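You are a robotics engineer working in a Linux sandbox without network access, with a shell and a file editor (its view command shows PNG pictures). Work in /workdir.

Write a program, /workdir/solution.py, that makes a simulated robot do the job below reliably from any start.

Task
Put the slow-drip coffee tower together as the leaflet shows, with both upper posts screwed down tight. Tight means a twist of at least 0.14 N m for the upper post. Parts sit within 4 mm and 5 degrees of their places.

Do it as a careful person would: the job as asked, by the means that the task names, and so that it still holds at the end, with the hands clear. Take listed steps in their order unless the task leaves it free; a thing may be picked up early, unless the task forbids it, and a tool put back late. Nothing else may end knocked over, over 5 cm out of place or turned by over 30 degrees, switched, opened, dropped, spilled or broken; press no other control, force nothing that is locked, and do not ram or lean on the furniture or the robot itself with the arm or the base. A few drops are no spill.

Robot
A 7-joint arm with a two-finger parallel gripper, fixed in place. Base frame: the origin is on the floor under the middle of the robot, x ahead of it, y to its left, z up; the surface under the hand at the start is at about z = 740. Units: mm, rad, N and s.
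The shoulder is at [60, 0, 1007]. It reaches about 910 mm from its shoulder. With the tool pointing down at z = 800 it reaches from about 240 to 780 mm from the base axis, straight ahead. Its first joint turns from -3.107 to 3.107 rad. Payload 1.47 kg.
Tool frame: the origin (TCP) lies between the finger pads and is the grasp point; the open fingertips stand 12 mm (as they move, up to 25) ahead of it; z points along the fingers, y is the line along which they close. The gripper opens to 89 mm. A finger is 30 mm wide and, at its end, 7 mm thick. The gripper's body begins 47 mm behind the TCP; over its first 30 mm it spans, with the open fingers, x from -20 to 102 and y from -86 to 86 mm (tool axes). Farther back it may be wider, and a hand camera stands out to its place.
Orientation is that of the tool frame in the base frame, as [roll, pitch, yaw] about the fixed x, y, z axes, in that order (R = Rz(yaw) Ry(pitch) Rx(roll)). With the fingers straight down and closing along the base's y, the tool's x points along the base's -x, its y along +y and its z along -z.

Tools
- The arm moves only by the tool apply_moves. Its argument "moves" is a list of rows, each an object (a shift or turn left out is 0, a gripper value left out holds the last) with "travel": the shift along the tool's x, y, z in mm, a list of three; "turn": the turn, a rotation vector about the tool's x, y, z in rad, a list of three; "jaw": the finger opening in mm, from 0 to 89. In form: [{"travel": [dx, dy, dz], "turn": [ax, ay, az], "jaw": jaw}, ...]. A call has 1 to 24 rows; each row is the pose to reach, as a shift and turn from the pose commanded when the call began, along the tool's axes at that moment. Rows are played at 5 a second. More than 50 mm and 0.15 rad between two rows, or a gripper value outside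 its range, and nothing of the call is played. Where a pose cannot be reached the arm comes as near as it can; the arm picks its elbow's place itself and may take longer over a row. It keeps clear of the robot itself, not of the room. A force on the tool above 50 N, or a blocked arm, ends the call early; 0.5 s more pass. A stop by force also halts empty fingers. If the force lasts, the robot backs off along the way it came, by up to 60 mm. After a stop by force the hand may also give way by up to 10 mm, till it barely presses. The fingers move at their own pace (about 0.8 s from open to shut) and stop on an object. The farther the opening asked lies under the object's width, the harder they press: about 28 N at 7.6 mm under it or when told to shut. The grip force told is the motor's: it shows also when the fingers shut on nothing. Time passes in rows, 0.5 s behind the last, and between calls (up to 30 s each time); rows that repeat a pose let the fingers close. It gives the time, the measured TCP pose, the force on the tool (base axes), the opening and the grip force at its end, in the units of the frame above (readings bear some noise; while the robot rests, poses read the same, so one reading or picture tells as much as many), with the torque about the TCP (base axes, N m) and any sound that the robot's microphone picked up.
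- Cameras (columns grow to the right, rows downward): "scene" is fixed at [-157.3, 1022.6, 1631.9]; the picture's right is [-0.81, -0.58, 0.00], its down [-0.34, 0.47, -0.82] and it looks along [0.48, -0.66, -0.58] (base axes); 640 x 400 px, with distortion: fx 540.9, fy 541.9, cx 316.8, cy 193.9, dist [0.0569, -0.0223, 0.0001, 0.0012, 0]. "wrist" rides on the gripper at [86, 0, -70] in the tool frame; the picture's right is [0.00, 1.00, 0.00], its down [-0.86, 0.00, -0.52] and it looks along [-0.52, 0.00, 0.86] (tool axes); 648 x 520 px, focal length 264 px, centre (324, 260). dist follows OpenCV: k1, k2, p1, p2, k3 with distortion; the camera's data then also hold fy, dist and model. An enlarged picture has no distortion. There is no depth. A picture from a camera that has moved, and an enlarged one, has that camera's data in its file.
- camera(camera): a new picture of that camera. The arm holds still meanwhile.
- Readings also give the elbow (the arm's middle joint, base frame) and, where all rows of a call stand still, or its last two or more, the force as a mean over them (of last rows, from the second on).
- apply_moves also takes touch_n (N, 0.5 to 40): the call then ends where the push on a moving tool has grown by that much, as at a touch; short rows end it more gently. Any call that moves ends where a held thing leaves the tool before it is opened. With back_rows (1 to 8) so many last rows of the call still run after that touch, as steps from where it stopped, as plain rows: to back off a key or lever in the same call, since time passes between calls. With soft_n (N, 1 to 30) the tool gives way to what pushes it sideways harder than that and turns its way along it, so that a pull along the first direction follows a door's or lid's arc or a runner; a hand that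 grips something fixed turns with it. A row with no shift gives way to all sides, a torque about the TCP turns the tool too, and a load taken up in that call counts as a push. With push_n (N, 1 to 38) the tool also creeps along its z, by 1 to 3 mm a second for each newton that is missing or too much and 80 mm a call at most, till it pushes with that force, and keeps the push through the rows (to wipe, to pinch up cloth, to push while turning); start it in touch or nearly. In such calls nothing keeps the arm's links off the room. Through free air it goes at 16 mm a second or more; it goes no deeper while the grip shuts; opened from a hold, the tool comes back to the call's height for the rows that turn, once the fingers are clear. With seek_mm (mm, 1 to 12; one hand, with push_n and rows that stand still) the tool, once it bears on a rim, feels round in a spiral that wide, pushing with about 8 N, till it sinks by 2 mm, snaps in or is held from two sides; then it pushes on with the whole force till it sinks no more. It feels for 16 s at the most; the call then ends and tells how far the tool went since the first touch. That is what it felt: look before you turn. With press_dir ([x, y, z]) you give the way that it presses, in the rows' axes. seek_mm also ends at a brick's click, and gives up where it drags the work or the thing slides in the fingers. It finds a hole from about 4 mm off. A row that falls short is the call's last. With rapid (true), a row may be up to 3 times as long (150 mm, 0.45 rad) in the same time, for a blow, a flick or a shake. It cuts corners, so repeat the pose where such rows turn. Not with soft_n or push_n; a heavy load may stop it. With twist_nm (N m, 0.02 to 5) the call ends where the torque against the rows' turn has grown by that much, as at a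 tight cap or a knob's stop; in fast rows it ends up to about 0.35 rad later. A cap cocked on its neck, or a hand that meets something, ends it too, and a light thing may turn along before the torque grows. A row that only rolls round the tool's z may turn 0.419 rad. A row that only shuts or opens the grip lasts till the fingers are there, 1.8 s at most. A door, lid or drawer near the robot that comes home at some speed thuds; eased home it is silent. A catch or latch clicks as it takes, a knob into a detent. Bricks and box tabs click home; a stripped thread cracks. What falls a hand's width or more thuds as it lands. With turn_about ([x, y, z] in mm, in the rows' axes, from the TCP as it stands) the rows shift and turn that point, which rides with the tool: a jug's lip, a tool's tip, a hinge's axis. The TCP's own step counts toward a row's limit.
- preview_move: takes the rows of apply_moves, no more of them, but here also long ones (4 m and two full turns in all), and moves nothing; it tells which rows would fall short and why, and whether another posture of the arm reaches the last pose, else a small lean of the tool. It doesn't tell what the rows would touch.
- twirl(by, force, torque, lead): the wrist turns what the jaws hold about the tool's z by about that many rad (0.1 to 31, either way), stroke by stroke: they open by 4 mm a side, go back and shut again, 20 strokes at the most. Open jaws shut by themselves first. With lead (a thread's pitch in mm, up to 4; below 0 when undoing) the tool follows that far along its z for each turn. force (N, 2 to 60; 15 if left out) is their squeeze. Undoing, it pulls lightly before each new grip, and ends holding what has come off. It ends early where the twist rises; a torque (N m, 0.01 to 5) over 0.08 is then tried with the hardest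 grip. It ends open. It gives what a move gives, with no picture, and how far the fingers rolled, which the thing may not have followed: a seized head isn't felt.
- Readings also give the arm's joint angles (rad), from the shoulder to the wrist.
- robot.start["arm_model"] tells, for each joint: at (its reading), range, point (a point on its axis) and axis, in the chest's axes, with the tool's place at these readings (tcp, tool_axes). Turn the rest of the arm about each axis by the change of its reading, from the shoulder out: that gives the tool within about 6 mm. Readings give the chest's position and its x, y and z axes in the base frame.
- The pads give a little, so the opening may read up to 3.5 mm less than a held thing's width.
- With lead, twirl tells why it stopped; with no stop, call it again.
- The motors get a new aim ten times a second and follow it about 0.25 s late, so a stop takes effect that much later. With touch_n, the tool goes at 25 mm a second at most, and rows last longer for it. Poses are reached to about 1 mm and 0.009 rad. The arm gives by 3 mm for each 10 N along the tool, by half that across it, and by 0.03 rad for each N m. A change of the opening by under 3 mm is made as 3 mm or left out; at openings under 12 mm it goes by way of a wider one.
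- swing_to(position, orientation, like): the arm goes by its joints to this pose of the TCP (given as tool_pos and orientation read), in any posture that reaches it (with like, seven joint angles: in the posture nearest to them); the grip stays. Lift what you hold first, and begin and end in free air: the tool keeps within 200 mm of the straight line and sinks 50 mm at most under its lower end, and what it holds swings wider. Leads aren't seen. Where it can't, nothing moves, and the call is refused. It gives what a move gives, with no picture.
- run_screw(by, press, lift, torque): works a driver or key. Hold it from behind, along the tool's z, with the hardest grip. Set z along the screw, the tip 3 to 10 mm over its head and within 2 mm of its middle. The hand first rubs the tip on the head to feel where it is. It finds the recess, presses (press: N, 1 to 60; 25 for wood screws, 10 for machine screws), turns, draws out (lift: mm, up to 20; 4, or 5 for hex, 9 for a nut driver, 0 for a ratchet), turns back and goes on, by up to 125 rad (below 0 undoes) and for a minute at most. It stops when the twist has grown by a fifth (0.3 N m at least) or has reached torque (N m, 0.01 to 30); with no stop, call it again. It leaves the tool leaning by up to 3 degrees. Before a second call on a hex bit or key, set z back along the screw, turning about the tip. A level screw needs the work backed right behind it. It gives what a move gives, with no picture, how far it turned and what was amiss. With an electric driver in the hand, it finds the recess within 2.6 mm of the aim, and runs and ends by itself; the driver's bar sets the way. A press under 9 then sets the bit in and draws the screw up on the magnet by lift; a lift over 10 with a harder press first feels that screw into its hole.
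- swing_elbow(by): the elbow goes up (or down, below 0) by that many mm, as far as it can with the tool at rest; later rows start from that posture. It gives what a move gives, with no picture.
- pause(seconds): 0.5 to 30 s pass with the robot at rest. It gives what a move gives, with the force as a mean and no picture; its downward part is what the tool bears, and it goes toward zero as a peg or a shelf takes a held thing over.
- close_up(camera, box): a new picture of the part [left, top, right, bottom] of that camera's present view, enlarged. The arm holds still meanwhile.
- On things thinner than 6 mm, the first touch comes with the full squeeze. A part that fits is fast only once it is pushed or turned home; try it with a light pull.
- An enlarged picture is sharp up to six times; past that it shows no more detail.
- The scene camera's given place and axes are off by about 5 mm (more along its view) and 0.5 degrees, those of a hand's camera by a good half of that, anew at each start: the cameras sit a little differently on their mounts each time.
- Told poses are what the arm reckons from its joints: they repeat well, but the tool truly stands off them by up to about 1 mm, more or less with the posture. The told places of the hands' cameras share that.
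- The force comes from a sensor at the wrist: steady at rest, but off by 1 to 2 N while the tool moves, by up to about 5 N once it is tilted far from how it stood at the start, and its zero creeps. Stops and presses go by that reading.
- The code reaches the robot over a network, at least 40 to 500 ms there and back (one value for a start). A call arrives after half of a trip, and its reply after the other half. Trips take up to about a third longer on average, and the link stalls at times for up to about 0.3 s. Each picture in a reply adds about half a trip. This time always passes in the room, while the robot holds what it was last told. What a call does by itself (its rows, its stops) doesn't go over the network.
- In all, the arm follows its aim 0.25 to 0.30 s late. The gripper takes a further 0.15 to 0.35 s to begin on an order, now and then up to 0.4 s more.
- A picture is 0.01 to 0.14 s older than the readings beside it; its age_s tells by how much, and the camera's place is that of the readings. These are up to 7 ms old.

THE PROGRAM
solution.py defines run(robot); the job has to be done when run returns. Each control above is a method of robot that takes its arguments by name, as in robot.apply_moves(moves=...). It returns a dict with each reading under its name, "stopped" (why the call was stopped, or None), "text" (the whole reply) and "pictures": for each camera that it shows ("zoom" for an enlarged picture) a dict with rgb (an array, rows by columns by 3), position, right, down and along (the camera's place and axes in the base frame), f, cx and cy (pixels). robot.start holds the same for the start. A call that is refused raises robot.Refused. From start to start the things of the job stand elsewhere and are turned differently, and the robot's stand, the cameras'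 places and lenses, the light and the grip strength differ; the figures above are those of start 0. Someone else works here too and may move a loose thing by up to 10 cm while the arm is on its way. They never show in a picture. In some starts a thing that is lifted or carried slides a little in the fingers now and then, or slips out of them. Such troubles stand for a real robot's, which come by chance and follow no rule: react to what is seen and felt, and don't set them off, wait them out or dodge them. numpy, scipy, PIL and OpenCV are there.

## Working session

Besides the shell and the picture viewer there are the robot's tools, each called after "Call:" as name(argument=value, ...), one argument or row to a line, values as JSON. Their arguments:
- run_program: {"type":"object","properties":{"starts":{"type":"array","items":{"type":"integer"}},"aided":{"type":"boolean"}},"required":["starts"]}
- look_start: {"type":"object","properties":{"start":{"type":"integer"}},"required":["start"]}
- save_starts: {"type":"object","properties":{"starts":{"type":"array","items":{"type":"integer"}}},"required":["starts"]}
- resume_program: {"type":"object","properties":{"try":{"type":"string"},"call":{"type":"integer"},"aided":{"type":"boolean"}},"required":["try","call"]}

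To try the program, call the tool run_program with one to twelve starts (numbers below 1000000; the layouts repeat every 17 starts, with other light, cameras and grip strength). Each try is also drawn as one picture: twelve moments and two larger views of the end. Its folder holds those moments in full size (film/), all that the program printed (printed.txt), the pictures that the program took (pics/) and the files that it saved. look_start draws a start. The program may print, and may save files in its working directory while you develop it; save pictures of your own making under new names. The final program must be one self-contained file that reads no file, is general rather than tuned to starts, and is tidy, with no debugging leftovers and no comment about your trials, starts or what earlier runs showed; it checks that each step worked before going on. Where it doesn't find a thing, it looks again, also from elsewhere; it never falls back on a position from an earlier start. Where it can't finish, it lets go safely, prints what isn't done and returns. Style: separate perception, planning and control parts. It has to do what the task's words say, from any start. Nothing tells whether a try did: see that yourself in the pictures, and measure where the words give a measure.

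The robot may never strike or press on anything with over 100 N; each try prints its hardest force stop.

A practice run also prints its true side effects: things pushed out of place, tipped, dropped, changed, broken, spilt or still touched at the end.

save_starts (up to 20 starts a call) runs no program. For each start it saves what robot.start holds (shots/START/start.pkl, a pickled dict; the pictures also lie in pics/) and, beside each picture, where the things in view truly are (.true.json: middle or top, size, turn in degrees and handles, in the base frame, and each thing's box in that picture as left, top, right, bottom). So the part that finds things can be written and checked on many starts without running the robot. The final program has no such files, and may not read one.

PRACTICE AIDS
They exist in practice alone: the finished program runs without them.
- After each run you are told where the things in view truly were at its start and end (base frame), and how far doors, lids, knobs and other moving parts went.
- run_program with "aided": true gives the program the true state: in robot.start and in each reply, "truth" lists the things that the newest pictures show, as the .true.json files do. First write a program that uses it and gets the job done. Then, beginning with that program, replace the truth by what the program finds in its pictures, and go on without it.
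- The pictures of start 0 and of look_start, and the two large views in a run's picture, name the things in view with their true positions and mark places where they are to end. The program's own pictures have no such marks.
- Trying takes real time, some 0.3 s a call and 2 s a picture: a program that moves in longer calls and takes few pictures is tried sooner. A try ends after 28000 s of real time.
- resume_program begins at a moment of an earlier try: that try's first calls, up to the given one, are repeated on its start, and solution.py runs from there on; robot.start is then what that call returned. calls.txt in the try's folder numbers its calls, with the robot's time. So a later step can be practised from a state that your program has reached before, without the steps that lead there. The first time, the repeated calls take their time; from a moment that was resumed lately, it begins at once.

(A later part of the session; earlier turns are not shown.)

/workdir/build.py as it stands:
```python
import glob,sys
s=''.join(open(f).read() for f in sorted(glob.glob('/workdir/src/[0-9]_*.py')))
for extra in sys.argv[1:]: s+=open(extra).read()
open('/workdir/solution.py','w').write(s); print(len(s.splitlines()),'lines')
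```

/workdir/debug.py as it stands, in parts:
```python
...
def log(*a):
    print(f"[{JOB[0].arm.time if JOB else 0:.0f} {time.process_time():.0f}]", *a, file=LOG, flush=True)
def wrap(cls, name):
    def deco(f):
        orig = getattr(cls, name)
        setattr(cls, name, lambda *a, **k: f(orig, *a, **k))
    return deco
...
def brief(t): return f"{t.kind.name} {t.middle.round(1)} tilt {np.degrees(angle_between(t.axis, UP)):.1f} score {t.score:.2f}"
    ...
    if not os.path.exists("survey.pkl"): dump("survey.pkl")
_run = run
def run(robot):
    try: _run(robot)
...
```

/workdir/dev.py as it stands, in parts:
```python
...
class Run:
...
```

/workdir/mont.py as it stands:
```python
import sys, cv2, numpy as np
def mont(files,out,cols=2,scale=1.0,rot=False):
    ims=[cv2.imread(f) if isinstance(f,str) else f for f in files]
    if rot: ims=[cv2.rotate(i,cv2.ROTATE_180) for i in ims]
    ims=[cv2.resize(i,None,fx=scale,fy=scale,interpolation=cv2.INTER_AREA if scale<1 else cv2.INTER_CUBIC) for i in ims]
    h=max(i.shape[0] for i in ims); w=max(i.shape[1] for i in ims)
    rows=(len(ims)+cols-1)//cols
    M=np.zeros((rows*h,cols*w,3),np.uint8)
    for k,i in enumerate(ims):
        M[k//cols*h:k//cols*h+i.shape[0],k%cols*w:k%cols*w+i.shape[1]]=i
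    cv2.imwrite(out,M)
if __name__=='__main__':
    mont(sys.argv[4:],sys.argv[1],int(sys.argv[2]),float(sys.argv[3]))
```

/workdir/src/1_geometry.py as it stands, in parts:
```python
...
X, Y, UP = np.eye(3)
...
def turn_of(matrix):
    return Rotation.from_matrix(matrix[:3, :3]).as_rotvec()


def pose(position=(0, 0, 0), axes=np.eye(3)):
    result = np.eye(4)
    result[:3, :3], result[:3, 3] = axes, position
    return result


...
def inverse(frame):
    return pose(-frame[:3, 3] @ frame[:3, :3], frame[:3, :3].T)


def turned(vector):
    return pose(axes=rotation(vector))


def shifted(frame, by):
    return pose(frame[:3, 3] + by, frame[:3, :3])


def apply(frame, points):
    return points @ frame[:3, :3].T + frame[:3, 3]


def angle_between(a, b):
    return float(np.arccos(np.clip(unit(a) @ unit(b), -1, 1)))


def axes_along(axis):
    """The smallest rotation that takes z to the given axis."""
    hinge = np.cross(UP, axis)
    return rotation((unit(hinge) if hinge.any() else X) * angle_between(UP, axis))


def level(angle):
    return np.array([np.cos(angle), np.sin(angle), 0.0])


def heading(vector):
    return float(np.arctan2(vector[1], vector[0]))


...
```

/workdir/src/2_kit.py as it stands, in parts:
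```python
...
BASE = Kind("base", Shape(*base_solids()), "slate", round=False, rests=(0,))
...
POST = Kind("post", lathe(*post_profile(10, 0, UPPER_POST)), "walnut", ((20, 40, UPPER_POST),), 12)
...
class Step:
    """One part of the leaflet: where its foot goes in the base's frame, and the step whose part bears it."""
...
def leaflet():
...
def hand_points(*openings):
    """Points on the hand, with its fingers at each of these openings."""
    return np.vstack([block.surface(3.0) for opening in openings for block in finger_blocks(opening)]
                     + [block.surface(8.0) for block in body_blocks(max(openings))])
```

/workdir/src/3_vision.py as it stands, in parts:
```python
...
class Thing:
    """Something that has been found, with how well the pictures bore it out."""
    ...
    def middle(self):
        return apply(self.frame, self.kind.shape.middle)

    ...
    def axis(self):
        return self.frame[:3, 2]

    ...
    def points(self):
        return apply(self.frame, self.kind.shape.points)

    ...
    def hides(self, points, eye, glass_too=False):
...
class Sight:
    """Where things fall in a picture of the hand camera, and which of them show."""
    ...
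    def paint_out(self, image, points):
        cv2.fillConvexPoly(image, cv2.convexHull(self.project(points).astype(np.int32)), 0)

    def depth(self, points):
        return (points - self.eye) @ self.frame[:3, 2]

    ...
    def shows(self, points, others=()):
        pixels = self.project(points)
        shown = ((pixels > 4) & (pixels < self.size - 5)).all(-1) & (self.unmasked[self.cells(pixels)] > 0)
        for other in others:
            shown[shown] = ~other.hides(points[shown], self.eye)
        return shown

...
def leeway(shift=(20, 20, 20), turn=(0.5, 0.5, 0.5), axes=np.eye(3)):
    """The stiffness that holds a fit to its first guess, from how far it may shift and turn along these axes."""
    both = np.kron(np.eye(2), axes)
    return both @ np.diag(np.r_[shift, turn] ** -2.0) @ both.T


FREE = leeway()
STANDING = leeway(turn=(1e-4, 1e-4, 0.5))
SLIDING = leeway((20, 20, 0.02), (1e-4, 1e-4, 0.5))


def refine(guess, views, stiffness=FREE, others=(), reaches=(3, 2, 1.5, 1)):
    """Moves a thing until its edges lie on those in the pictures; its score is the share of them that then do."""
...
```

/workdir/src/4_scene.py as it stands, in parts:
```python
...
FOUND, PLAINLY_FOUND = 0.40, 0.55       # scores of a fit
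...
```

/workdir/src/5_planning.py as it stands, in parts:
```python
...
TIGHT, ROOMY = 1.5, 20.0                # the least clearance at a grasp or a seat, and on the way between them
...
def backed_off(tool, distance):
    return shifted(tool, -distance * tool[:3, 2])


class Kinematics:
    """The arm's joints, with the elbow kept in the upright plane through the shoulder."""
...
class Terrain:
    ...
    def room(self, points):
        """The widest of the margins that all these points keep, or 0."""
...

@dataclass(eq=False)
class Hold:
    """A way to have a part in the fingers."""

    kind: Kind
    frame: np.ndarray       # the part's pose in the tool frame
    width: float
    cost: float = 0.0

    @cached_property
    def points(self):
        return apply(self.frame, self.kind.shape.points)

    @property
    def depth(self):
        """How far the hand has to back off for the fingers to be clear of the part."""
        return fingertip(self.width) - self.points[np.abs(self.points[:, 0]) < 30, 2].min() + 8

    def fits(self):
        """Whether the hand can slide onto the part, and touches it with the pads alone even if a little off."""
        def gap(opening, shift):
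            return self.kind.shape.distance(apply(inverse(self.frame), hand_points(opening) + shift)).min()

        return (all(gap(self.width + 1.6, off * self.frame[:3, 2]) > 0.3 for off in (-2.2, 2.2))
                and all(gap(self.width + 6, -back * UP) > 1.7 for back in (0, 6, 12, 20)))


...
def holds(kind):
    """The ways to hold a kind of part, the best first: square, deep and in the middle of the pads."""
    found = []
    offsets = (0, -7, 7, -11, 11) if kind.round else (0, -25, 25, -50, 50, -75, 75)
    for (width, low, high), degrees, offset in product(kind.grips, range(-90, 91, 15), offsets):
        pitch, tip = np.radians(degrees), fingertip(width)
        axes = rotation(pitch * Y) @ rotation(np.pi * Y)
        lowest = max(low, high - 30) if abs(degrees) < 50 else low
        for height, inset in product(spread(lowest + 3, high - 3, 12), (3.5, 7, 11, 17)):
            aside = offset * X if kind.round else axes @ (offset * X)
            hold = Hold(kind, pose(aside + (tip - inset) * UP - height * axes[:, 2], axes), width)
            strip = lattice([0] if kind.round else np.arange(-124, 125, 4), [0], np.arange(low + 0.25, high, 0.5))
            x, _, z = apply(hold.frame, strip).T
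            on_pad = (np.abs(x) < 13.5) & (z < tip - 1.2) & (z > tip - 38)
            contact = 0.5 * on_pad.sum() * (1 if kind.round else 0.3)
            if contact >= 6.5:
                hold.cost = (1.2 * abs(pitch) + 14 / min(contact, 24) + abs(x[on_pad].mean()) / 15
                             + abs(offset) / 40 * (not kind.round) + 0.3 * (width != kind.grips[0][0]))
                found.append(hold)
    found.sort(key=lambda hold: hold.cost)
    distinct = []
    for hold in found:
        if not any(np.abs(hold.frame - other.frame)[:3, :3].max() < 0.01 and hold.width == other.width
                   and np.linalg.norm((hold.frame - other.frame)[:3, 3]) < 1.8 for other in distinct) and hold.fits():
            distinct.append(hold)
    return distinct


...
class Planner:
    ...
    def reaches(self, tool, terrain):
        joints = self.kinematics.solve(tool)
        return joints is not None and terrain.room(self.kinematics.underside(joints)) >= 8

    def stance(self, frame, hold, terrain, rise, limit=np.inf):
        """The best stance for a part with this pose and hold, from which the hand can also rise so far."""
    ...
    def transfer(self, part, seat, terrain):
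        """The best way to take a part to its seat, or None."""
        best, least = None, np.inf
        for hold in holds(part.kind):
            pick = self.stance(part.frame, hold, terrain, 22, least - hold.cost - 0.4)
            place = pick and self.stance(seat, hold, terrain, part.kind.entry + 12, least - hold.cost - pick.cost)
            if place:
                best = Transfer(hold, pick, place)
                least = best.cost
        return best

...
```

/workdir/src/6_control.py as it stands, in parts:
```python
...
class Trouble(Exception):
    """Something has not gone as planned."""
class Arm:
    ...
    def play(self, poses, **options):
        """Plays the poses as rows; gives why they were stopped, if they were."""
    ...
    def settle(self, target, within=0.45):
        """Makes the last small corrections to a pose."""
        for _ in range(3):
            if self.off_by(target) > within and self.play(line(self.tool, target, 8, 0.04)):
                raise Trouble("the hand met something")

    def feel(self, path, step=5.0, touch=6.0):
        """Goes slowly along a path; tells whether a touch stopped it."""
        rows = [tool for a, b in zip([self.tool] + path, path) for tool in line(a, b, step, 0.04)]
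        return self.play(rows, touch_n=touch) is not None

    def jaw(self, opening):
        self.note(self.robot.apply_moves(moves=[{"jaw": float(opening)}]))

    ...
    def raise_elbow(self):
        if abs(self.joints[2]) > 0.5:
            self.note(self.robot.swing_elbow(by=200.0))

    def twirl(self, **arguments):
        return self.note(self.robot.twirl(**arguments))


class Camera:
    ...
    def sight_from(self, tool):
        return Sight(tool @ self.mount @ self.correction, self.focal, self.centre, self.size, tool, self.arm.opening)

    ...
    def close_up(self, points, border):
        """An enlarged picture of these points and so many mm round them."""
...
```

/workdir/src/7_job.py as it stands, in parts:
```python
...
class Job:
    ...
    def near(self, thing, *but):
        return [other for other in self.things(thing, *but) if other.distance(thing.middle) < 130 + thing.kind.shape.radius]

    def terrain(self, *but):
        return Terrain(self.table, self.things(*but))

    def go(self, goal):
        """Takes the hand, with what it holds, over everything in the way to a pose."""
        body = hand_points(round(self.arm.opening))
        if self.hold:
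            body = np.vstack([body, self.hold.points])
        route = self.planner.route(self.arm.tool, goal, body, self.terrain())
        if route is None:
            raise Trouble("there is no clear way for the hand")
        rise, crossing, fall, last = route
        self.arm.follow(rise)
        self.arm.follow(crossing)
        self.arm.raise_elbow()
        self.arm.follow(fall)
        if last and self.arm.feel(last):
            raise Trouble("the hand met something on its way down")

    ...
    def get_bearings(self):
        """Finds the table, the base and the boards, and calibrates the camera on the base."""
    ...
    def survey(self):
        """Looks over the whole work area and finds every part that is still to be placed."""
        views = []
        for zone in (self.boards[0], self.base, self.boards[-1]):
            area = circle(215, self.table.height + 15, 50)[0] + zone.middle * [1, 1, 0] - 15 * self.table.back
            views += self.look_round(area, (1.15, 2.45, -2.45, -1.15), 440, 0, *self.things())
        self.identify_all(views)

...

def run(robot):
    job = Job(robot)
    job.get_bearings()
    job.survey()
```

```bash
cd /workdir && sed -n 290,306p src/5_planning.py; ls runs runs/010_start6; cat runs/010_start6/log.txt; cat runs/010_start0/log.txt; cat t10.py; ls start0 start0/pics
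```

```text
                        and self.reaches(tool, terrain):
                    best, least = tool, cost
        return best

    def lookout(self, tool, hold, support, sight_from, terrain, others):
        """A pose near the seat, turned as for seating the held part, from which the camera sees its support."""
        body, options = np.vstack([hand_points(hold.width), hold.points]), []
        asides = [np.zeros(3)] + [far * level(heading(tool[:3, 1]) + k * np.pi / 4) for far in (45, 90) for k in range(8)]
        for aside, rise in product(asides, (50, 90, 140)):
            candidate = shifted(tool, aside + (hold.kind.entry + rise) * UP)
            if terrain.room(apply(candidate, body)) >= ROOMY:
                held = Thing(hold.kind, candidate @ hold.frame)
                points, _, weights = sight_from(candidate).outline(support, 25, others)
                shown = weights[~held.hides(points, sight_from(candidate).eye, glass_too=True)].sum()
                options.append((shown * (1 - np.linalg.norm(aside) / 900 - rise / 900), candidate))
        options.sort(key=lambda option: -option[0])
        return next((candidate for _, candidate in options if self.reaches(candidate, terrain)), None)
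runs:
002_start0
003_start0
004_start0
005_start0
006_start0
007_start0
007_start1
007_start7
008_start10
008_start11
008_start12
008_start13
008_start14
008_start2
008_start3
008_start4
008_start5
008_start6
008_start8
008_start9
009_start15
009_start16
010_start0
010_start6

runs/010_start6:
calls.txt
end.pkl
film
film.png
log.txt
pics
printed.txt
solution.py
survey.pkl
[26 5]   elbow [ 0.27  0.61  0.84  1.4  -0.45  1.33  2.53] [ 0.6   0.48  0.35  1.41 -0.17  1.27  2.37] 0.7 1.5
[32 6]   elbow [ 0.45  0.52  0.56  1.41 -0.28  1.29  0.98] [ 0.61  0.48  0.34  1.41 -0.16  1.27  0.92] 0.4 1.4
[37 6]   elbow [ 0.44  0.52  0.56  1.41 -0.28  1.29 -0.52] [ 0.67  0.48  0.25  1.41 -0.12  1.27 -0.61] 0.4 1.4
[77 14]   elbow [ 0.42  0.55 -0.8   1.2   0.55  1.64 -0.27] [ 0.31  0.51 -0.62  1.21  0.45  1.61 -0.22] 1.0 1.2
[107 16]   elbow [ 1.02 -0.59  0.68  2.6   0.45  0.46 -0.38] [ 1.39 -0.49  0.3   2.62 -0.02  0.41 -0.04] 0.6 1.5
[112 280] survey [12, 13, 14, 15, 16, 17, 18, 19, 20, 21, 22, 23] base [455.31 458.5  737.69] mount [ 0.89 -2.05 -6.32]
[112 280]     base [455.3 458.5 790.9] tilt 0.0 score 0.58
[112 280]     board [637.6 213.  751.7] tilt 0.0 score 0.39
[112 280]     board [212.8 638.  751.7] tilt 0.0 score 0.41
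[112 280]     shelf [289.6 714.3 760.6] tilt 0.0 score 0.67
[112 280]     post [722.5 179.6 800.7] tilt 0.0 score 0.64
[112 280]     post [177.4 723.3 800.7] tilt 0.0 score 0.63
[112 280]     globe [602.2 299.4 788.9] tilt 0.5 score 0.61
[112 280]     globe [396.1 520.  764.4] tilt 80.3 score 0.54
[112 280]     funnel [138.9 564.1 757.5] tilt 0.2 score 0.68
[112 280]     funnel [643.5  92.8 758. ] tilt 0.5 score 0.59
[112 280]     lid [188.4 613.8 761.7] tilt 0.0 score 0.63
[112 280]     lid [613.4 189.9 761.7] tilt 0.0 score 0.56
[112 280]     cylinder [237.8 663.  784.4] tilt 0.5 score 0.57
[112 280]     cylinder [662.4 239.3 784.8] tilt 0.3 score 0.52
[112 280]     server [199.1 504.1 770.2] tilt 0.0 score 0.56
[112 280]     server [503.7 200.6 770.2] tilt 0.0 score 0.50
[112 280]     spreader [119.3 647.6 760.7] tilt 0.0 score 0.57
[112 280]     spreader [735.4  66.1 750.7] tilt 0.0 score 0.51
[112 280]     valve [129.6 466.  754.7] tilt 0.0 score 0.57
[112 280]     valve [469.2 265.  755.5] tilt 6.2 score 0.53
[112 280]     finial [ 24.1 664.  750.2] tilt 0.0 score 0.59
[112 280]     finial [688.6  23.7 750.3] tilt 4.0 score 0.54
[112 280] end
[26 6]   elbow [-0.76 -0.02  0.92  2.03  0.02  1.11  2.2 ] [-0.76 -0.02  0.92  2.03  0.02  1.11  2.2 ] 0.5 0.9
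[30 6]   elbow [-0.7  -0.01  0.85  2.02  0.01  1.13  0.76] [-0.7  -0.01  0.85  2.02  0.01  1.13  0.76] 0.3 0.9
[35 6]   elbow [-0.64 -0.01  0.8   2.02  0.01  1.13 -0.74] [-0.64 -0.01  0.8   2.02  0.01  1.13 -0.74] 0.2 0.9
[40 6]   elbow [-0.59 -0.01  0.74  2.03  0.    1.12 -2.18] [-0.59 -0.01  0.74  2.03  0.    1.12 -2.18] 0.1 0.9
[46 6]   elbow [-0.63 -0.3   1.09  2.25  0.09  1.04 -0.07] [-0.47 -0.24  0.96  2.26  0.    1.03 -0.01] 0.4 1.0
[49 7]   elbow [-0.08 -0.68  0.67  2.83  0.38  0.53 -0.28] [ 0.13 -0.61  0.42  2.84  0.06  0.5  -0.05] 0.6 1.2
[75 14]   elbow [-0.55  0.56 -0.66  1.07  0.42  1.86 -0.22] [-0.69  0.51 -0.41  1.08  0.31  1.83 -0.15] 0.7 1.1
[92 15]   elbow [ 0.15  0.37  0.6   1.32 -0.31  1.77  0.19] [ 0.15  0.37  0.6   1.32 -0.31  1.77  0.19] 0.6 0.8
[103 16]   elbow [ 0.36 -1.08  0.7   2.75  0.76  0.84 -0.63] [ 0.88 -0.86  0.25  2.81  0.06  0.64 -0.11] 0.6 1.5
[107 76] survey [12, 13, 14, 15, 16, 17, 18, 19, 20, 21, 22, 23] base [522.01  73.84 739.64] mount [-2.48  0.25 -2.38]
[107 76]     base [522.   73.8 792.9] tilt 0.0 score 0.61
[107 76]     board [ 501.7 -250.3  753.6] tilt 0.0 score 0.54
[107 76]     board [501.  350.3 753.6] tilt 0.0 score 0.42
[107 76]     shelf [ 609.9 -250.4  761.6] tilt 0.0 score 0.81
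[107 76]     shelf [610.3 349.9 761.6] tilt 0.0 score 0.78
[107 76]     post [ 536.9 -335.3  802.6] tilt 0.0 score 0.76
[107 76]     post [537.  434.8 802.6] tilt 0.0 score 0.76
[107 76]     globe [537.  264.9 789.6] tilt 0.0 score 0.68
[107 76]     globe [499.1 -94.1 766.1] tilt 84.0 score 0.68
[107 76]     funnel [ 395.7 -221.3  759.2] tilt 0.3 score 0.82
[107 76]     funnel [365.1 435.  758.6] tilt 0.0 score 0.81
[107 76]     lid [ 466.8 -250.3  763.6] tilt 0.0 score 0.77
[107 76]     lid [467.1 349.9 763.6] tilt 0.0 score 0.77
[107 76]     cylinder [537.1 349.9 785.6] tilt 0.0 score 0.65
[107 76]     cylinder [ 496.9 -412.2  774.3] tilt 0.2 score 0.64
[107 76]     server [368.9 248.1 772.1] tilt 0.0 score 0.60
[107 76]     server [ 369.8 -129.2  772.1] tilt 0.0 score 0.59
[107 76]     spreader [ 413.8 -403.2  752.6] tilt 0.0 score 0.66
[107 76]     spreader [518.4 514.8 752.6] tilt 0.0 score 0.59
[107 76]     valve [427.7 -83.1 756.6] tilt 0.0 score 0.68
[107 76]     valve [444.  293.2 766.6] tilt 0.0 score 0.64
[107 76]     finial [416.  523.9 752.1] tilt 0.0 score 0.66
[107 76]     finial [ 554.2 -398.9  749.1] tilt 91.9 score 0.65
[107 76] end
from dev import *
import dev
C=pickle.load(open('data/cal.pkl','rb'))
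def survey(s):
    d,T,S=load(s); B,M=C[s]; t0=time.time(); dev.DEBUG=[0]
    W=[mkview(d[f'wide{k}_full'],dist=470) for k in range(3)]
    tb=Table(W); base=tb.find(BASE,1,W,tb.top,[])
    line=f'{s} base {base[0].score:.2f} {np.linalg.norm(base[0].middle-T[0]["centre"]):.1f} back {np.degrees(heading(tb.back)):.1f} paper {len(tb.paper)}'
    for w in W: w.correct(M)
    base=Thing(BASE,B); things=[base]
    shelves=tb.find(SHELF,2,W,tb.top,things); things+=shelves; line+=f' shelves {[round(x.score,2) for x in shelves]} t={time.time()-t0:.0f}'
    shelves.sort(key=lambda t:-heading(t.middle))
    for sh,side in zip(shelves,'LR'):
        V=[mkview(d[side+str(k)],M) for k in range(3)]
        sh.frame=refine(sh,V,STANDING).frame
        bd=tb.board_under(sh,V); things.append(bd); line+=f'\n   {side} board{BOARDS.index(bd.kind)} {bd.score:.2f} {(inverse(sh.frame)@bd.frame)[:2,3]}'
        area=tb.top&(np.linalg.norm((FLOOR_PLAN-bd.middle)[...,:2],axis=2)<300)
        for kind in (POST,GLOBE,CYLINDER,FUNNEL,LID,SERVER,SPREADER,VALVE,FINIAL):
            n=len(dev.DEBUG); f=tb.find(kind,1,V,area,things); things+=f; tried=[round(x[2].score,2) for x in dev.DEBUG[n:]]
            tr=[t for t in (T[1:10] if side=='L' else T[10:]) if KINDS[t['name']] is kind]
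            bad=''
            if f and tr:
                e=np.linalg.norm(f[0].middle-tr[0]['centre']); te=np.degrees(angle_between(f[0].axis,UP))-tr[0]['tilt']
                if e>2.5 or abs(te)>4: bad=f' !!{e:.1f},{te:.0f}'
            if not f: bad=' MISSING'
            line+=f' {kind.name[:4]}{tried if len(tried)!=1 else tried[0]}{bad}'
    tb.trace(W+[mkview(d[side+str(k)+'_full'],M) for side in 'LR' for k in range(3)])
    print(line,f't={time.time()-t0:.0f}',flush=True)
    pickle.dump(([(t.kind.name,BOARDS.index(t.kind) if t.kind in BOARDS else 0,t.frame,t.score) for t in things],tb.__dict__,S),open(f'data/w{s}.pkl','wb'))
for s in sys.argv[1:]: survey(int(s))
start0:
pics

start0/pics:
000_scene.json
000_scene.png
000_wrist.json
000_wrist.png
```

View /workdir/start0/pics/000_scene.png

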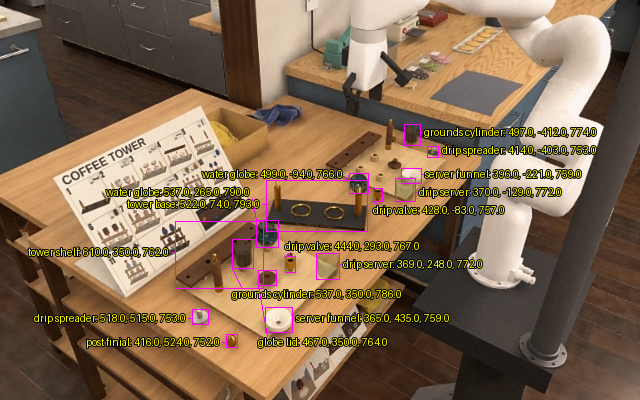

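```bash
cd /workdir && python3 - <<'EOF'
import re
p='src/5_planning.py'; s=open(p).read()
i=s.index("    def lookout(self")
s=s[:i]+'''    def lookouts(self, tool, body, held, target, sight_from, terrain, others, last=None):
        """Two poses near the tool's and turned like it, from which the camera sees the target from apart."""
        options, probes = [], target.points[::len(target.kind.shape.points) // 80]
        probes = probes[probes[:, 2] >= np.median(probes[:, 2])]
        asides = [np.zeros(3)] + [far * level(heading(tool[:3, 1]) + k * np.pi / 4) for far in (50, 100) for k in range(8)]
        for aside, rise in product(asides, (20, 60, 110, 170)):
            candidate = shifted(tool, aside + rise * UP)
            if terrain.room(apply(candidate, body[::5])) >= ROOMY:
                sight = sight_from(candidate)
                shown = probes[sight.shows(probes, others)]
                if held:
                    shown = shown[~Thing(held.kind, candidate @ held.frame).hides(shown, sight.eye, glass_too=True)]
                if len(shown) > 3:
                    options.append((len(shown) / np.linalg.norm(sight.eye - target.middle) ** 0.5, candidate))
        chosen = [] if last is None else [last]
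        while len(chosen) < 2:
            rays = [sight_from(candidate).eye - target.middle for candidate in chosen]
            options.sort(key=lambda option: -option[0] * np.prod(
                [min(angle_between(ray, sight_from(option[1]).eye - target.middle), 0.55) for ray in rays]))
            best = next((candidate for _, candidate in options if self.reaches(candidate, terrain)
                         and terrain.room(apply(candidate, body)) >= ROOMY), None)
            if best is None:
                break
            chosen.insert(0, best)
        return chosen
'''
open(p,'w').write(s)

p='src/6_control.py'; s=open(p).read()
s=s.replace("        if abs(self.joints[2]) > 0.5:","        if abs(np.sin(self.joints[1]) * np.sin(self.joints[2])) > 0.3:")
open(p,'w').write(s)

p='src/7_job.py'; s=open(p).read()
i=s.index("def run(robot)")
s=s[:i].rstrip()+'''

    # ---- taking a part

    def body(self):
        """Points on the hand and on what it holds, in the tool frame."""
        hand = hand_points(round(self.arm.opening))
        return np.vstack([hand, self.hold.points]) if self.hold else hand

    def look_near(self, tool, target, last=None):
        """Two pictures of a thing, with the hand near this pose and turned like it."""
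        views = []
        for lookout in self.planner.lookouts(tool, self.body(), self.hold, target, self.camera.sight_from,
                                             self.terrain(), self.near(target), last):
            self.go(lookout)
            views.append(self.camera.close_up(target.points, 15))
            if self.hold:
                views[-1].mask(Thing(self.hold.kind, self.arm.tool @ self.hold.frame))
        return views

    def take(self, part, transfer):
        hold, tool = transfer.hold, transfer.pick.tool
        self.arm.jaw(transfer.pick.opening)
        views = self.look_near(shifted(tool, hold.depth * UP), part, backed_off(tool, hold.depth + 12))
        seen = refine(part, views, FREE if part.kind.round else STANDING, self.near(part), (4, 3, 2, 1, 0.7))
        if seen.axis[2] > np.cos(0.05):
            seen = refine(Thing(seen.kind, pose(seen.frame[:3, 3], axes_along(seen.axis).T @ seen.frame[:3, :3])),
                          views, STANDING, self.near(part), (1, 0.7))
        if min(refine(seen, [view], FIXED, self.near(part), (1,)).score for view in views) < FOUND:
            raise Trouble(f"a {part.kind.name} is not where it was")
        tool = seen.frame @ inverse(part.frame) @ tool
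        part.frame = seen.frame
        self.arm.settle(backed_off(tool, hold.depth + 6))
        if self.arm.feel([tool]):
            raise Trouble(f"the fingers met something beside a {part.kind.name}")
        self.arm.settle(tool)
        grasped = inverse(self.arm.tool) @ part.frame
        self.arm.jaw(0)
        if abs(self.arm.opening - hold.width) > 3:
            raise Trouble(f"the fingers missed a {part.kind.name}")
        self.hold = Hold(part.kind, shifted(grasped, -apply(grasped, part.kind.shape.middle)[1] * Y), hold.width)
        self.loose.remove(part)
        self.check_hold()
        if self.arm.feel([shifted(self.arm.tool, 22 * UP)], touch=15):
            raise Trouble(f"a {part.kind.name} does not come free")

    def check_hold(self):
        """Sees how the part sits in the fingers now."""
        if abs(self.arm.opening - self.hold.width) > 3:
            raise Trouble(f"a {self.hold.kind.name} has slipped out of the fingers")
        held = Thing(self.hold.kind, self.arm.tool @ self.hold.frame)
        view = self.camera.close_up(held.points, 12)
        seen = refine(held, [view], leeway((1, 0.5, 1), (0.005, 0.03, 0.005), self.arm.tool[:3, :3]), (), (3, 2, 1, 0.7))
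        self.hold = Hold(seen.kind, inverse(self.arm.tool) @ seen.frame, self.hold.width)

    # ---- seating it

    def bearer(self, step):
        return self.placed[step.support] if step.support else self.base

    def seat(self, step):
        """Where the step's part belongs, going by what bears it."""
        origin = step.support or Step(BASE, 0, 0)
        return self.bearer(step).frame @ pose([step.along - origin.along, 0, step.height - origin.height])

    def home(self, step):
        """The tool's pose with the held part in its seat, turned as little as may be from how it stands."""
        held, seat = self.arm.tool @ self.hold.frame, self.seat(step)
        if step.kind.round:
            seat = pose(seat[:3, 3], axes_along(held[:3, 2]).T @ held[:3, :3])
        elif seat[:3, 0] @ held[:3, 0] < 0:
            seat = seat @ turned(np.pi * UP)
        return seat @ inverse(self.hold.frame)

    def put(self, step, stance):
        bearer, above = self.bearer(step), (step.kind.entry + 7) * UP
        views = self.look_near(shifted(stance.tool, above), bearer)
        seen = refine(bearer, views, STANDING, self.near(bearer), (4, 3, 2, 1, 0.7))
        if seen.score < FOUND:
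            raise Trouble(f"a {bearer.kind.name} is not where it was")
        bearer.frame = seen.frame
        self.check_hold()
        self.go(shifted(self.home(step), above))
        self.check_hold()
        home = self.home(step)
        self.arm.settle(shifted(home, above), 0.3)
        self.insert(home, step)
        if step.kind is POST:
            self.screw()
        hold, self.hold = self.hold, None
        self.arm.jaw(stance.opening)
        self.arm.feel([backed_off(self.arm.tool, hold.depth + 12)])
        part = Thing(step.kind, self.seat(step))
        seen = refine(part, [self.camera.close_up(part.points, 12)], SLIDING, self.near(part), (3, 2, 1, 0.7))
        self.placed[step] = seen

    def insert(self, home, step):
        """Lowers the held part till it bears, giving way to the lead-ins; tells how far short of home it is."""
        unloaded, aside = self.arm.force, np.zeros(3)
        for _ in range(6):
            self.arm.feel([shifted(home, aside - 4 * UP)], 1.5, 5)
            short, push = (self.arm.tool - home)[2, 3], (self.arm.force - unloaded) * [1, 1, 0]
            if short < 1.5 or np.linalg.norm(push) < 1:
                break
            aside += 0.25 * push / max(1, np.linalg.norm(push) / 4)
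            self.arm.play([shifted(home, aside + (short + 1) * UP)])
        return short

    def screw(self):
        for _ in range(3):
            reply = self.arm.twirl(by=31.0, force=15.0, torque=0.22, lead=1.25)
            if reply["stopped"]:
                break

    def fit(self, step):
        """Takes a part of the step's kind to its seat."""
        seat = self.seat(step)
        parts = sorted((part for part in self.loose if part.kind is step.kind),
                       key=lambda part: np.linalg.norm(part.middle - seat[:3, 3]))
        for part in parts:
            transfer = self.planner.transfer(part, seat, self.terrain(part))
            if transfer:
                self.take(part, transfer)
                self.put(step, transfer.place)
                return
        raise Trouble(f"no {step.kind.name} can be reached")


def run(robot):
    job = Job(robot)
    job.get_bearings()
    job.survey()
    for stage in leaflet():
        for step in stage:
            job.fit(step)
'''
s=s.replace('''        body = hand_points(round(self.arm.opening))
        if self.hold:
            body = np.vstack([body, self.hold.points])
        route = self.planner.route(self.arm.tool, goal, body, self.terrain())''','''        route = self.planner.route(self.arm.tool, goal, self.body(), self.terrain())''')
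open(p,'w').write(s)

p='src/3_vision.py'; s=open(p).read()
s=s.replace('''    def depth(self, points):
        return (points - self.eye)''','''    def mask(self, thing):
        for piece in thing.pieces:
            self.paint_out(self.unmasked, thing.middle + 1.05 * (piece - thing.middle))

    def depth(self, points):
        return (points - self.eye)''')
s=s.replace('''SLIDING = leeway((20, 20, 0.02), (1e-4, 1e-4, 0.5))''','''SLIDING = leeway((20, 20, 0.02), (1e-4, 1e-4, 0.5))
FIXED = leeway((0.3, 0.3, 0.3), (1e-4, 1e-4, 1e-4))''')
open(p,'w').write(s)
EOF
cat > t13.py <<'EOF'
from dev import *
r=Run(sys.argv[1],'survey')
class R: start=r.start
kin=Kinematics(r.start); pl=Planner(kin)
j=Job.__new__(Job); j.table,j.base,j.boards,j.loose,j.placed,j.hold=r.table,r.base,r.boards,r.loose,{},None
def sf(op): return lambda tool: Sight(tool@MOUNT,264,np.array([324,260.]),np.array([648,520]),tool,op)
for stage in leaflet():
    for step in stage:
        t0=time.time(); seat=j.seat(step)
        parts=sorted((p for p in j.loose if p.kind is step.kind),key=lambda p:np.linalg.norm(p.middle-seat[:3,3]))
        if not parts: print('none',step.kind.name); j.placed[step]=Thing(step.kind,seat); continue
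        part=parts[0]; tr=pl.transfer(part,seat,j.terrain(part)); t1=time.time()
        if tr is None: print('NO PLAN',step.kind.name,part.middle)
        else:
            h=tr.hold; T=tr.pick.tool
            L1=pl.lookouts(shifted(T,h.depth*UP),hand_points(round(tr.pick.opening)),None,part,sf(tr.pick.opening),j.terrain(),j.near(part),backed_off(T,h.depth+12))
            P=tr.place.tool; b=j.bearer(step)
            L2=pl.lookouts(shifted(P,(step.kind.entry+7)*UP),np.vstack([hand_points(round(h.width)),h.points]),h,b,sf(h.width),j.terrain(part),j.near(b,part))
            print(f'{step.kind.name:9} c {h.cost:.1f} {tr.pick.cost:.1f} {tr.place.cost:.1f} foot {h.frame[:3,3]} ax {h.frame[:3,2]} pick z{T[:3,2]} x{heading(T[:3,0]):.1f} op {tr.pick.opening:.0f} place z{P[:3,2]} x{heading(P[:3,0]):.1f} op {tr.place.opening:.0f}',[(inverse(T)@l)[:3,3].round() for l in L1],[(inverse(P)@l)[:3,3].round() for l in L2],f'{t1-t0:.1f} {time.time()-t1:.1f}')
        j.loose.remove(part); j.placed[step]=Thing(step.kind,seat)
EOF
python3 t13.py 010_start0 | sed 's/array//g'
```

```text
server    c 0.7 0.4 0.5 foot [-0.    0.   44.97] ax [ 0.  0. -1.] pick z[-0. -0. -1.] x-0.4 op 66 place z[ 0. -0. -1.] x0.1 op 66 [([-71.,  71., -90.]), ([  0.,  -0., -42.])] [([  35.,  -35., -183.]), ([   0., -100.,  -33.])] 3.0 0.3
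server    c 0.7 0.4 0.5 foot [-0.    0.   46.97] ax [ 0.  0. -1.] pick z[ 0.  0. -1.] x0.7 op 66 place z[ 0. -0. -1.] x-0.1 op 66 [([-71.,  71., -48.]), ([  0.,   0., -40.])] [([ -50.,    0., -123.]), ([   0., -100.,  -73.])] 0.9 0.3
funnel    c 3.8 0.9 3.9 foot [-21.61   0.    28.72] ax [ 0.71  0.   -0.71] pick z[ 0.46 -0.54 -0.71] x-0.9 op 68 place z[ 0.28 -0.65 -0.71] x-1.2 op 68 [([101.,   0., -31.]), ([  0.,   0., -45.])] [([-26., -71., -74.]), ([-47.,  -0., -95.])] 5.3 0.4
funnel    c 3.8 0.9 3.6 foot [-21.61   0.    28.72] ax [ 0.71  0.   -0.71] pick z[ 0.33  0.63 -0.71] x1.1 op 68 place z[ 0.7   0.11 -0.71] x0.1 op 68 [([-12.,  71., -88.]), ([  0.,  -0., -45.])] [([  38.,   71., -138.]), ([-26., -71., -74.])] 4.3 0.4
shelf     c 2.2 1.3 0.5 foot [-50.     0.    20.62] ax [ 0.  0. -1.] pick z[ 0.  0. -1.] x1.6 op 62 place z[ 0. -0. -1.] x0.5 op 62 [([-100.,    0.,  -78.]), ([ -0.,   0., -30.])] [([  -0., -100.,  -87.]), ([-35.,  35., -87.])] 1.9 0.4
post      c 0.6 0.4 0.4 foot [-0.    0.   66.99] ax [ 0.  0. -1.] pick z[ 0. -0. -1.] x-0.7 op 32 place z[ 0. -0. -1.] x0.1 op 32 [([-100.,   -0.,  -92.]), ([  0.,  -0., -84.])] [([ 35., -35., -39.]), ([ 71.,  71., -39.])] 3.3 0.4
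post      c 0.6 0.4 0.4 foot [-0.    0.   66.99] ax [ 0.  0. -1.] pick z[ 0.  0. -1.] x0.8 op 32 place z[ 0. -0. -1.] x0.1 op 32 [([-100.,    0.,  -92.]), ([  0.,   0., -84.])] [([-100.,    0., -189.]), ([  0.,   0., -39.])] 0.8 0.4
cylinder  c 0.6 0.4 0.5 foot [-0.    0.   59.44] ax [ 0.  0. -1.] pick z[-0. -0. -1.] x0.8 op 56 place z[ 0. -0. -1.] x0.1 op 56 [([-71.,  71., -60.]), ([  0.,   0., -52.])] [([   0.,  100., -133.]), ([   0.,  -50., -133.])] 4.6 0.4
cylinder  c 0.9 0.5 0.5 foot [-13.72   0.    63.64] ax [ 0.26  0.   -0.97] pick z[ 0.17 -0.19 -0.97] x-0.9 op 56 place z[ 0.26 -0.03 -0.97] x-0.1 op 56 [([-81.,  -0., -83.]), ([  0.,  -0., -51.])] [([  11., -100.,  -42.]), ([ -75.,    0., -106.])] 1.4 0.4
spreader  c 1.6 1.2 3.5 foot [-0.    0.   39.92] ax [ 0.  0. -1.] pick z[ 0. -0. -1.] x-0.5 op 24 place z[ 0. -0. -1.] x0.1 op 24 [([-100.,    0.,  -39.]), ([  0.,   0., -31.])] [([  0., 100., -39.]), ([-35., -35., -39.])] 3.1 0.5
spreader  c 1.6 1.2 3.5 foot [-0.    0.   39.92] ax [ 0.  0. -1.] pick z[-0.  0. -1.] x0.3 op 24 place z[ 0. -0. -1.] x0.1 op 24 [([-100.,   -0.,  -39.]), ([  0.,   0., -31.])] [([   0., -100.,  -39.]), ([-50.,   0., -39.])] 2.5 0.4
shelf     c 0.8 1.4 0.4 foot [-0.    0.   20.62] ax [ 0.  0. -1.] pick z[ 0. -0. -1.] x-1.6 op 62 place z[ 0. -0. -1.] x0.5 op 62 [([  0., 100., -78.]), ([  0.,   0., -30.])] [([100.,   0., -87.]), ([ -0., 100., -47.])] 0.1 0.5
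valve     c 1.6 0.8 1.1 foot [-0.   0.  48.9] ax [ 0.  0. -1.] pick z[ 0. -0. -1.] x-0.4 op 37 place z[ 0. -0. -1.] x0.1 op 37 [([-71.,  71., -38.]), ([  0.,   0., -30.])] [([   0.,  100., -133.]), ([   0.,  -50., -133.])] 5.4 0.4
valve     c 1.6 1.0 1.1 foot [-0.   0.  48.9] ax [ 0.  0. -1.] pick z[ 0. -0. -1.] x-0.6 op 37 place z[ 0. -0. -1.] x0.1 op 37 [([-100.,   -0.,  -38.]), ([ -0.,   0., -30.])] [([ -71.,   71., -133.]), ([-71., -71., -43.])] 5.2 0.5
finial    c 3.9 1.7 5.1 foot [18.    0.   21.49] ax [-1.  0. -0.] pick z[ 0.    0.03 -1.  ] x1.5 op 32 place z[ 0.59  0.8  -0.  ] x-1.2 op 32 [([   1., -100.,  -41.]), ([  0.,   0., -33.])] [([-39., -50.,  -0.]), ([-39.,  -0.,  -0.])] 2.0 0.4
finial    c 2.0 2.3 1.8 foot [-7.    0.   28.99] ax [ 0.  0. -1.] pick z[ 0. -0. -1.] x-1.0 op 32 place z[ 0. -0. -1.] x0.1 op 32 [([  0., 100., -49.]), ([ -0.,   0., -41.])] [([ 71.,  71., -79.]), ([   0., -100.,  -39.])] 1.7 0.4
globe     c 3.1 0.8 1.9 foot [38.88  0.   26.84] ax [-0.97  0.   -0.26] pick z[ 0.11 -0.11 -0.99] x-0.8 op 67 place z[ 0.78 -0.57 -0.26] x2.5 op 67 [([  9., 100., -59.]), ([ -0.,   0., -52.])] [([-38., -50., -10.]), ([-47.,  35.,  24.])] 2.4 0.4
globe     c 1.6 0.4 0.4 foot [-0.    0.   81.89] ax [ 0.  0. -1.] pick z[-0. -0. -1.] x0.6 op 52 place z[ 0. -0. -1.] x0.1 op 52 [([-71., -71., -38.]), ([  0.,   0., -30.])] [([  0., 100., -39.]), ([-35., -35., -39.])] 0.7 0.4
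lid       c 1.6 0.5 0.8 foot [-0.    0.   40.98] ax [ 0.  0. -1.] pick z[ 0. -0. -1.] x0.7 op 27 place z[ 0. -0. -1.] x0.1 op 27 [([-100.,    0.,  -40.]), ([  0.,  -0., -32.])] [([  0., 100., -34.]), ([-50.,   0., -34.])] 0.3 0.4
lid       c 1.6 0.5 0.8 foot [-0.    0.   40.98] ax [ 0.  0. -1.] pick z[ 0. -0. -1.] x-0.6 op 27 place z[ 0. -0. -1.] x0.1 op 27 [([-100.,    0.,  -40.]), ([ -0.,  -0., -32.])] [([-71., -71., -34.]), ([-35.,  35., -34.])] 0.1 0.4
```

```bash
cd /workdir && python3 - <<'EOF'
p='src/5_planning.py'; s=open(p).read()
s=s.replace('''    def fits(self):''','''    @cached_property
    def fits(self):''')
s=s.replace("    found = []\n    offsets = (0, -7","    found = {}\n    offsets = (0, -7")
s=s.replace("(3.5, 7, 11, 17)):","(3.5, 5.5, 7.5, 11, 17)):")
i=s.index("                found.append(hold)\n"); j=s.index("@dataclass\nclass Stance")
s=s[:i]+'''                found.setdefault((width, degrees, *np.round(hold.frame[:3, 3] / 1.5)), hold)
    return sorted(found.values(), key=lambda hold: hold.cost)


'''+s[j:]
s=s.replace('''            pick = self.stance(part.frame, hold, terrain, 22, least - hold.cost - 0.4)
''','''            pick = hold.cost + 0.8 < least and hold.fits and self.stance(
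                part.frame, hold, terrain, 22, least - hold.cost - 0.4)
''')
open(p,'w').write(s)

p='debug.py'; s=open(p).read()
s=s.replace('''_run = run
''','''def rel(a, b):
    e = inverse(a) @ b
    return f"{(b - a)[:3, 3]} {np.degrees(turn_of(b @ inverse(a))).round(1)}"
_refine = refine
DEPTH = [0]
def refine(guess, views, *a, **k):
    t = _refine(guess, views, *a, **k)
    if DEPTH[0] == 1: log(f"    refine {t.kind.name} {[v.number for v in views]} d {t.middle - guess.middle} {np.degrees(turn_of(t.frame @ inverse(guess.frame))).round(1)} at {t.middle.round(1)} score {t.score:.2f}")
    return t
@wrap(Job, "fit")
def _(orig, self, step):
    log("STEP", step.kind.name, step.along); DEPTH[0] = 1
    try: return orig(self, step)
    finally: DEPTH[0] = 0
@wrap(Job, "take")
def _(orig, self, part, tr):
    h = tr.hold; log(f"  take {brief(part)} costs {h.cost:.1f} {tr.pick.cost:.1f} {tr.place.cost:.1f} foot {h.frame[:3, 3]} ax {h.frame[:3, 2]}")
    orig(self, part, tr); log("  taken", self.arm.opening, self.arm.force)
@wrap(Job, "insert")
def _(orig, self, home, step):
    log("  insert from", rel(home, self.arm.tool), self.arm.force)
    r = orig(self, home, step); log("  inserted", rel(home, self.arm.tool), self.arm.force, self.arm.opening); return r
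@wrap(Arm, "twirl")
def _(orig, self, **k):
    r = orig(self, **k); log("  twirl", k, {a: b for a, b in r.items() if a not in ("pictures",)}); return r
_run = run
''')
open(p,'w').write(s)
EOF
python3 t13.py 010_start0 | sed 's/array//g' | cut -c1-130,175-; python3 build.py debug.py
```

```text
server    c 0.7 0.4 0.5 foot [-0.    0.   44.47] ax [ 0.  0. -1.] pick z[-0. -0. -1.] x-0.4 op 66 place z[ 0. -0. -1.] x0.1 op 66  [([  35.,  -35., -183.]), ([   0., -100.,  -33.])] 0.5 0.4
server    c 0.7 0.4 0.5 foot [-0.    0.   46.47] ax [ 0.  0. -1.] pick z[ 0.  0. -1.] x0.7 op 66 place z[ 0. -0. -1.] x-0.1 op 66  [([ -50.,    0., -183.]), ([   0., -100.,  -73.])] 0.5 0.4
funnel    c 1.9 0.8 3.5 foot [-0.    0.   31.11] ax [ 0.  0. -1.] pick z[-0.01 -0.   -1.  ] x-0.6 op 68 place z[ 0. -0. -1.] x0.1 28.])] [([  0., 100., -34.]), ([-71., -71., -34.])] 9.9 0.6
funnel    c 1.9 0.8 3.5 foot [-0.    0.   31.11] ax [ 0.  0. -1.] pick z[ 0. -0. -1.] x1.1 op 68 place z[ 0. -0. -1.] x0.1 op 68 [[([  0., 100., -34.]), ([-35., -35., -34.])] 7.0 0.4
shelf     c 2.2 1.3 0.5 foot [-50.     0.    20.12] ax [ 0.  0. -1.] pick z[ 0.  0. -1.] x1.6 op 62 place z[ 0. -0. -1.] x0.5 op 60.])] [([  -0., -100.,  -87.]), ([-35.,  35., -87.])] 1.4 0.4
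post      c 0.6 0.4 0.4 foot [-0.    0.   66.99] ax [ 0.  0. -1.] pick z[ 0. -0. -1.] x-0.7 op 32 place z[ 0. -0. -1.] x0.1 op 32 ])] [([ 35., -35., -39.]), ([ 71.,  71., -39.])] 0.2 0.5
post      c 0.6 0.4 0.4 foot [-0.    0.   66.99] ax [ 0.  0. -1.] pick z[ 0.  0. -1.] x0.8 op 32 place z[ 0. -0. -1.] x0.1 op 32 [)] [([-100.,    0., -189.]), ([  0.,   0., -39.])] 0.1 0.4
cylinder  c 0.6 0.4 0.5 foot [-0.    0.   59.44] ax [ 0.  0. -1.] pick z[-0. -0. -1.] x0.8 op 56 place z[ 0. -0. -1.] x0.1 op 56 [[([   0.,  100., -133.]), ([   0.,  -50., -133.])] 0.5 0.4
cylinder  c 0.9 0.5 0.5 foot [-13.72   0.    63.64] ax [ 0.26  0.   -0.97] pick z[ 0.17 -0.19 -0.97] x-0.9 op 56 place z[ 0.26 -0. ([  0.,  -0., -51.])] [([  11., -100.,  -42.]), ([ -75.,    0., -106.])] 1.0 0.4
spreader  c 1.9 1.2 1.8 foot [-0.    0.   41.42] ax [ 0.  0. -1.] pick z[ 0. -0. -1.] x-0.5 op 24 place z[ 0. -0. -1.] x0.1 op 24 ])] [([  0., 100., -39.]), ([-35., -35., -39.])] 4.1 0.3
spreader  c 1.9 1.2 1.8 foot [-0.    0.   41.42] ax [ 0.  0. -1.] pick z[-0.  0. -1.] x0.3 op 24 place z[ 0. -0. -1.] x0.1 op 24 [)] [([   0., -100.,  -39.]), ([-50.,   0., -39.])] 3.8 0.4
shelf     c 0.8 1.4 0.4 foot [-0.    0.   20.12] ax [ 0.  0. -1.] pick z[ 0. -0. -1.] x-1.6 op 62 place z[ 0. -0. -1.] x0.5 op 62  [([100.,   0., -87.]), ([ -0., 100., -47.])] 0.1 0.5
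valve     c 1.5 0.8 1.1 foot [-0.   0.  48.4] ax [ 0.  0. -1.] pick z[ 0. -0. -1.] x-0.4 op 37 place z[ 0. -0. -1.] x0.1 op 37 [([[   0.,   50., -133.]), ([ 71., -71., -83.])] 6.5 0.3
valve     c 1.5 1.0 1.1 foot [-0.   0.  48.4] ax [ 0.  0. -1.] pick z[ 0. -0. -1.] x-0.6 op 37 place z[ 0. -0. -1.] x0.1 op 37 [([ [([ -71.,   71., -133.]), ([-71., -71., -43.])] 6.8 0.4
finial    c 3.9 1.7 5.1 foot [18.    0.   21.49] ax [-1.  0. -0.] pick z[ 0.    0.03 -1.  ] x1.5 op 32 place z[ 0.59  0.8  -0.  ] ,   0., -33.])] [([-39., -50.,  -0.]), ([-39.,  -0.,  -0.])] 2.3 0.3
finial    c 2.3 1.6 1.1 foot [-7.    0.   30.49] ax [ 0.  0. -1.] pick z[ 0. -0. -1.] x-1.0 op 32 place z[ 0. -0. -1.] x0.1 op 32  [([ 71.,  71., -79.]), ([ 71., -71., -39.])] 1.9 0.4
globe     c 3.1 0.8 1.9 foot [39.6   0.   24.91] ax [-0.97  0.   -0.26] pick z[ 0.11 -0.11 -0.99] x-0.8 op 67 place z[ 0.78 -0.57 -0.,   0., -54.])] [([-38., -50., -10.]), ([-47.,  35.,  24.])] 3.5 0.4
globe     c 1.5 0.4 0.4 foot [-0.    0.   81.39] ax [ 0.  0. -1.] pick z[-0. -0. -1.] x0.6 op 52 place z[ 0. -0. -1.] x0.1 op 52 [[([  0., 100., -39.]), ([-35., -35., -39.])] 0.4 0.9
lid       c 1.9 0.5 0.8 foot [-0.    0.   42.48] ax [ 0.  0. -1.] pick z[ 0. -0. -1.] x0.7 op 27 place z[ 0. -0. -1.] x0.1 op 27 [)] [([  0., 100., -34.]), ([-50.,   0., -34.])] 0.4 0.5
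lid       c 1.9 0.5 0.8 foot [-0.    0.   42.48] ax [ 0.  0. -1.] pick z[ 0. -0. -1.] x-0.6 op 27 place z[ 0. -0. -1.] x0.1 op 27 ])] [([-71., -71., -34.]), ([-35.,  35., -34.])] 0.1 0.4
1496 lines
```

Call:
run_program(
  starts=[0],
)

```text
start 0: the program ran to its end; ended at 823 s after 400 calls; force stops 0; side effects: none; picture: runs/011_start0/film.png
truly, at the start (base frame, mm): tower base middle [522.0, 74.0, 793.0], turned -152.0 degrees; drip server middle [369.0, 248.0, 772.0], turned 34.0 degrees; server funnel middle [365.0, 435.0, 759.0], turned -154.0 degrees; grounds cylinder middle [537.0, 350.0, 786.0], turned -90.0 degrees; drip spreader middle [518.0, 515.0, 753.0], turned -4.0 degrees; drip valve middle [444.0, 293.0, 767.0], turned 88.0 degrees; water globe middle [537.0, 265.0, 790.0], turned -90.0 degrees; globe lid middle [467.0, 350.0, 764.0], turned -90.0 degrees; post finial middle [416.0, 524.0, 752.0], turned 2.0 degrees; tower shelf middle [610.0, 350.0, 762.0], turned -90.0 degrees; drip server middle [370.0, -129.0, 772.0], turned 178.0 degrees; server funnel middle [396.0, -221.0, 759.0], turned 73.0 degrees; grounds cylinder middle [497.0, -412.0, 774.0], turned -32.0 degrees; drip spreader middle [414.0, -403.0, 753.0], turned -67.0 degrees; drip valve middle [428.0, -83.0, 757.0], turned -33.0 degrees; water globe middle [499.0, -94.0, 766.0], turned 63.0 degrees
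truly, at the end (base frame, mm): tower base middle [522.0, 74.0, 793.0], turned -152.0 degrees; drip server middle [562.0, 96.0, 774.0], turned -15.0 degrees; server funnel middle [562.0, 95.0, 799.0], turned 171.0 degrees; grounds cylinder middle [483.0, 52.0, 851.0], turned -122.0 degrees; drip spreader middle [518.0, 515.0, 753.0], turned -4.0 degrees; drip valve middle [444.0, 293.0, 767.0], turned 88.0 degrees; water globe middle [537.0, 265.0, 790.0], turned -90.0 degrees; globe lid middle [467.0, 350.0, 764.0], turned -90.0 degrees; post finial middle [416.0, 524.0, 752.0], turned 2.0 degrees; tower shelf middle [523.0, 74.0, 829.0], turned -152.0 degrees; drip server middle [483.0, 52.0, 774.0], turned -156.0 degrees; server funnel middle [483.0, 52.0, 799.0], turned 107.0 degrees; grounds cylinder middle [563.0, 94.0, 851.0], turned -2.0 degrees; drip spreader middle [485.0, 53.0, 886.0], turned -30.0 degrees; drip valve middle [428.0, -83.0, 757.0], turned -33.0 degrees; water globe middle [499.0, -94.0, 766.0], turned 63.0 degrees
                                   ~^^^^^^^^^^^^^^^
  File "solution.py", line 1479, in _
    try: return orig(self, step)
                ~~~~^^^^^^^^^^^^
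  File "solution.py", line 1417, in fit
    raise Trouble(f"no {step.kind.name} can be reached")
<run_path>.Trouble: no spreader can be reached
```

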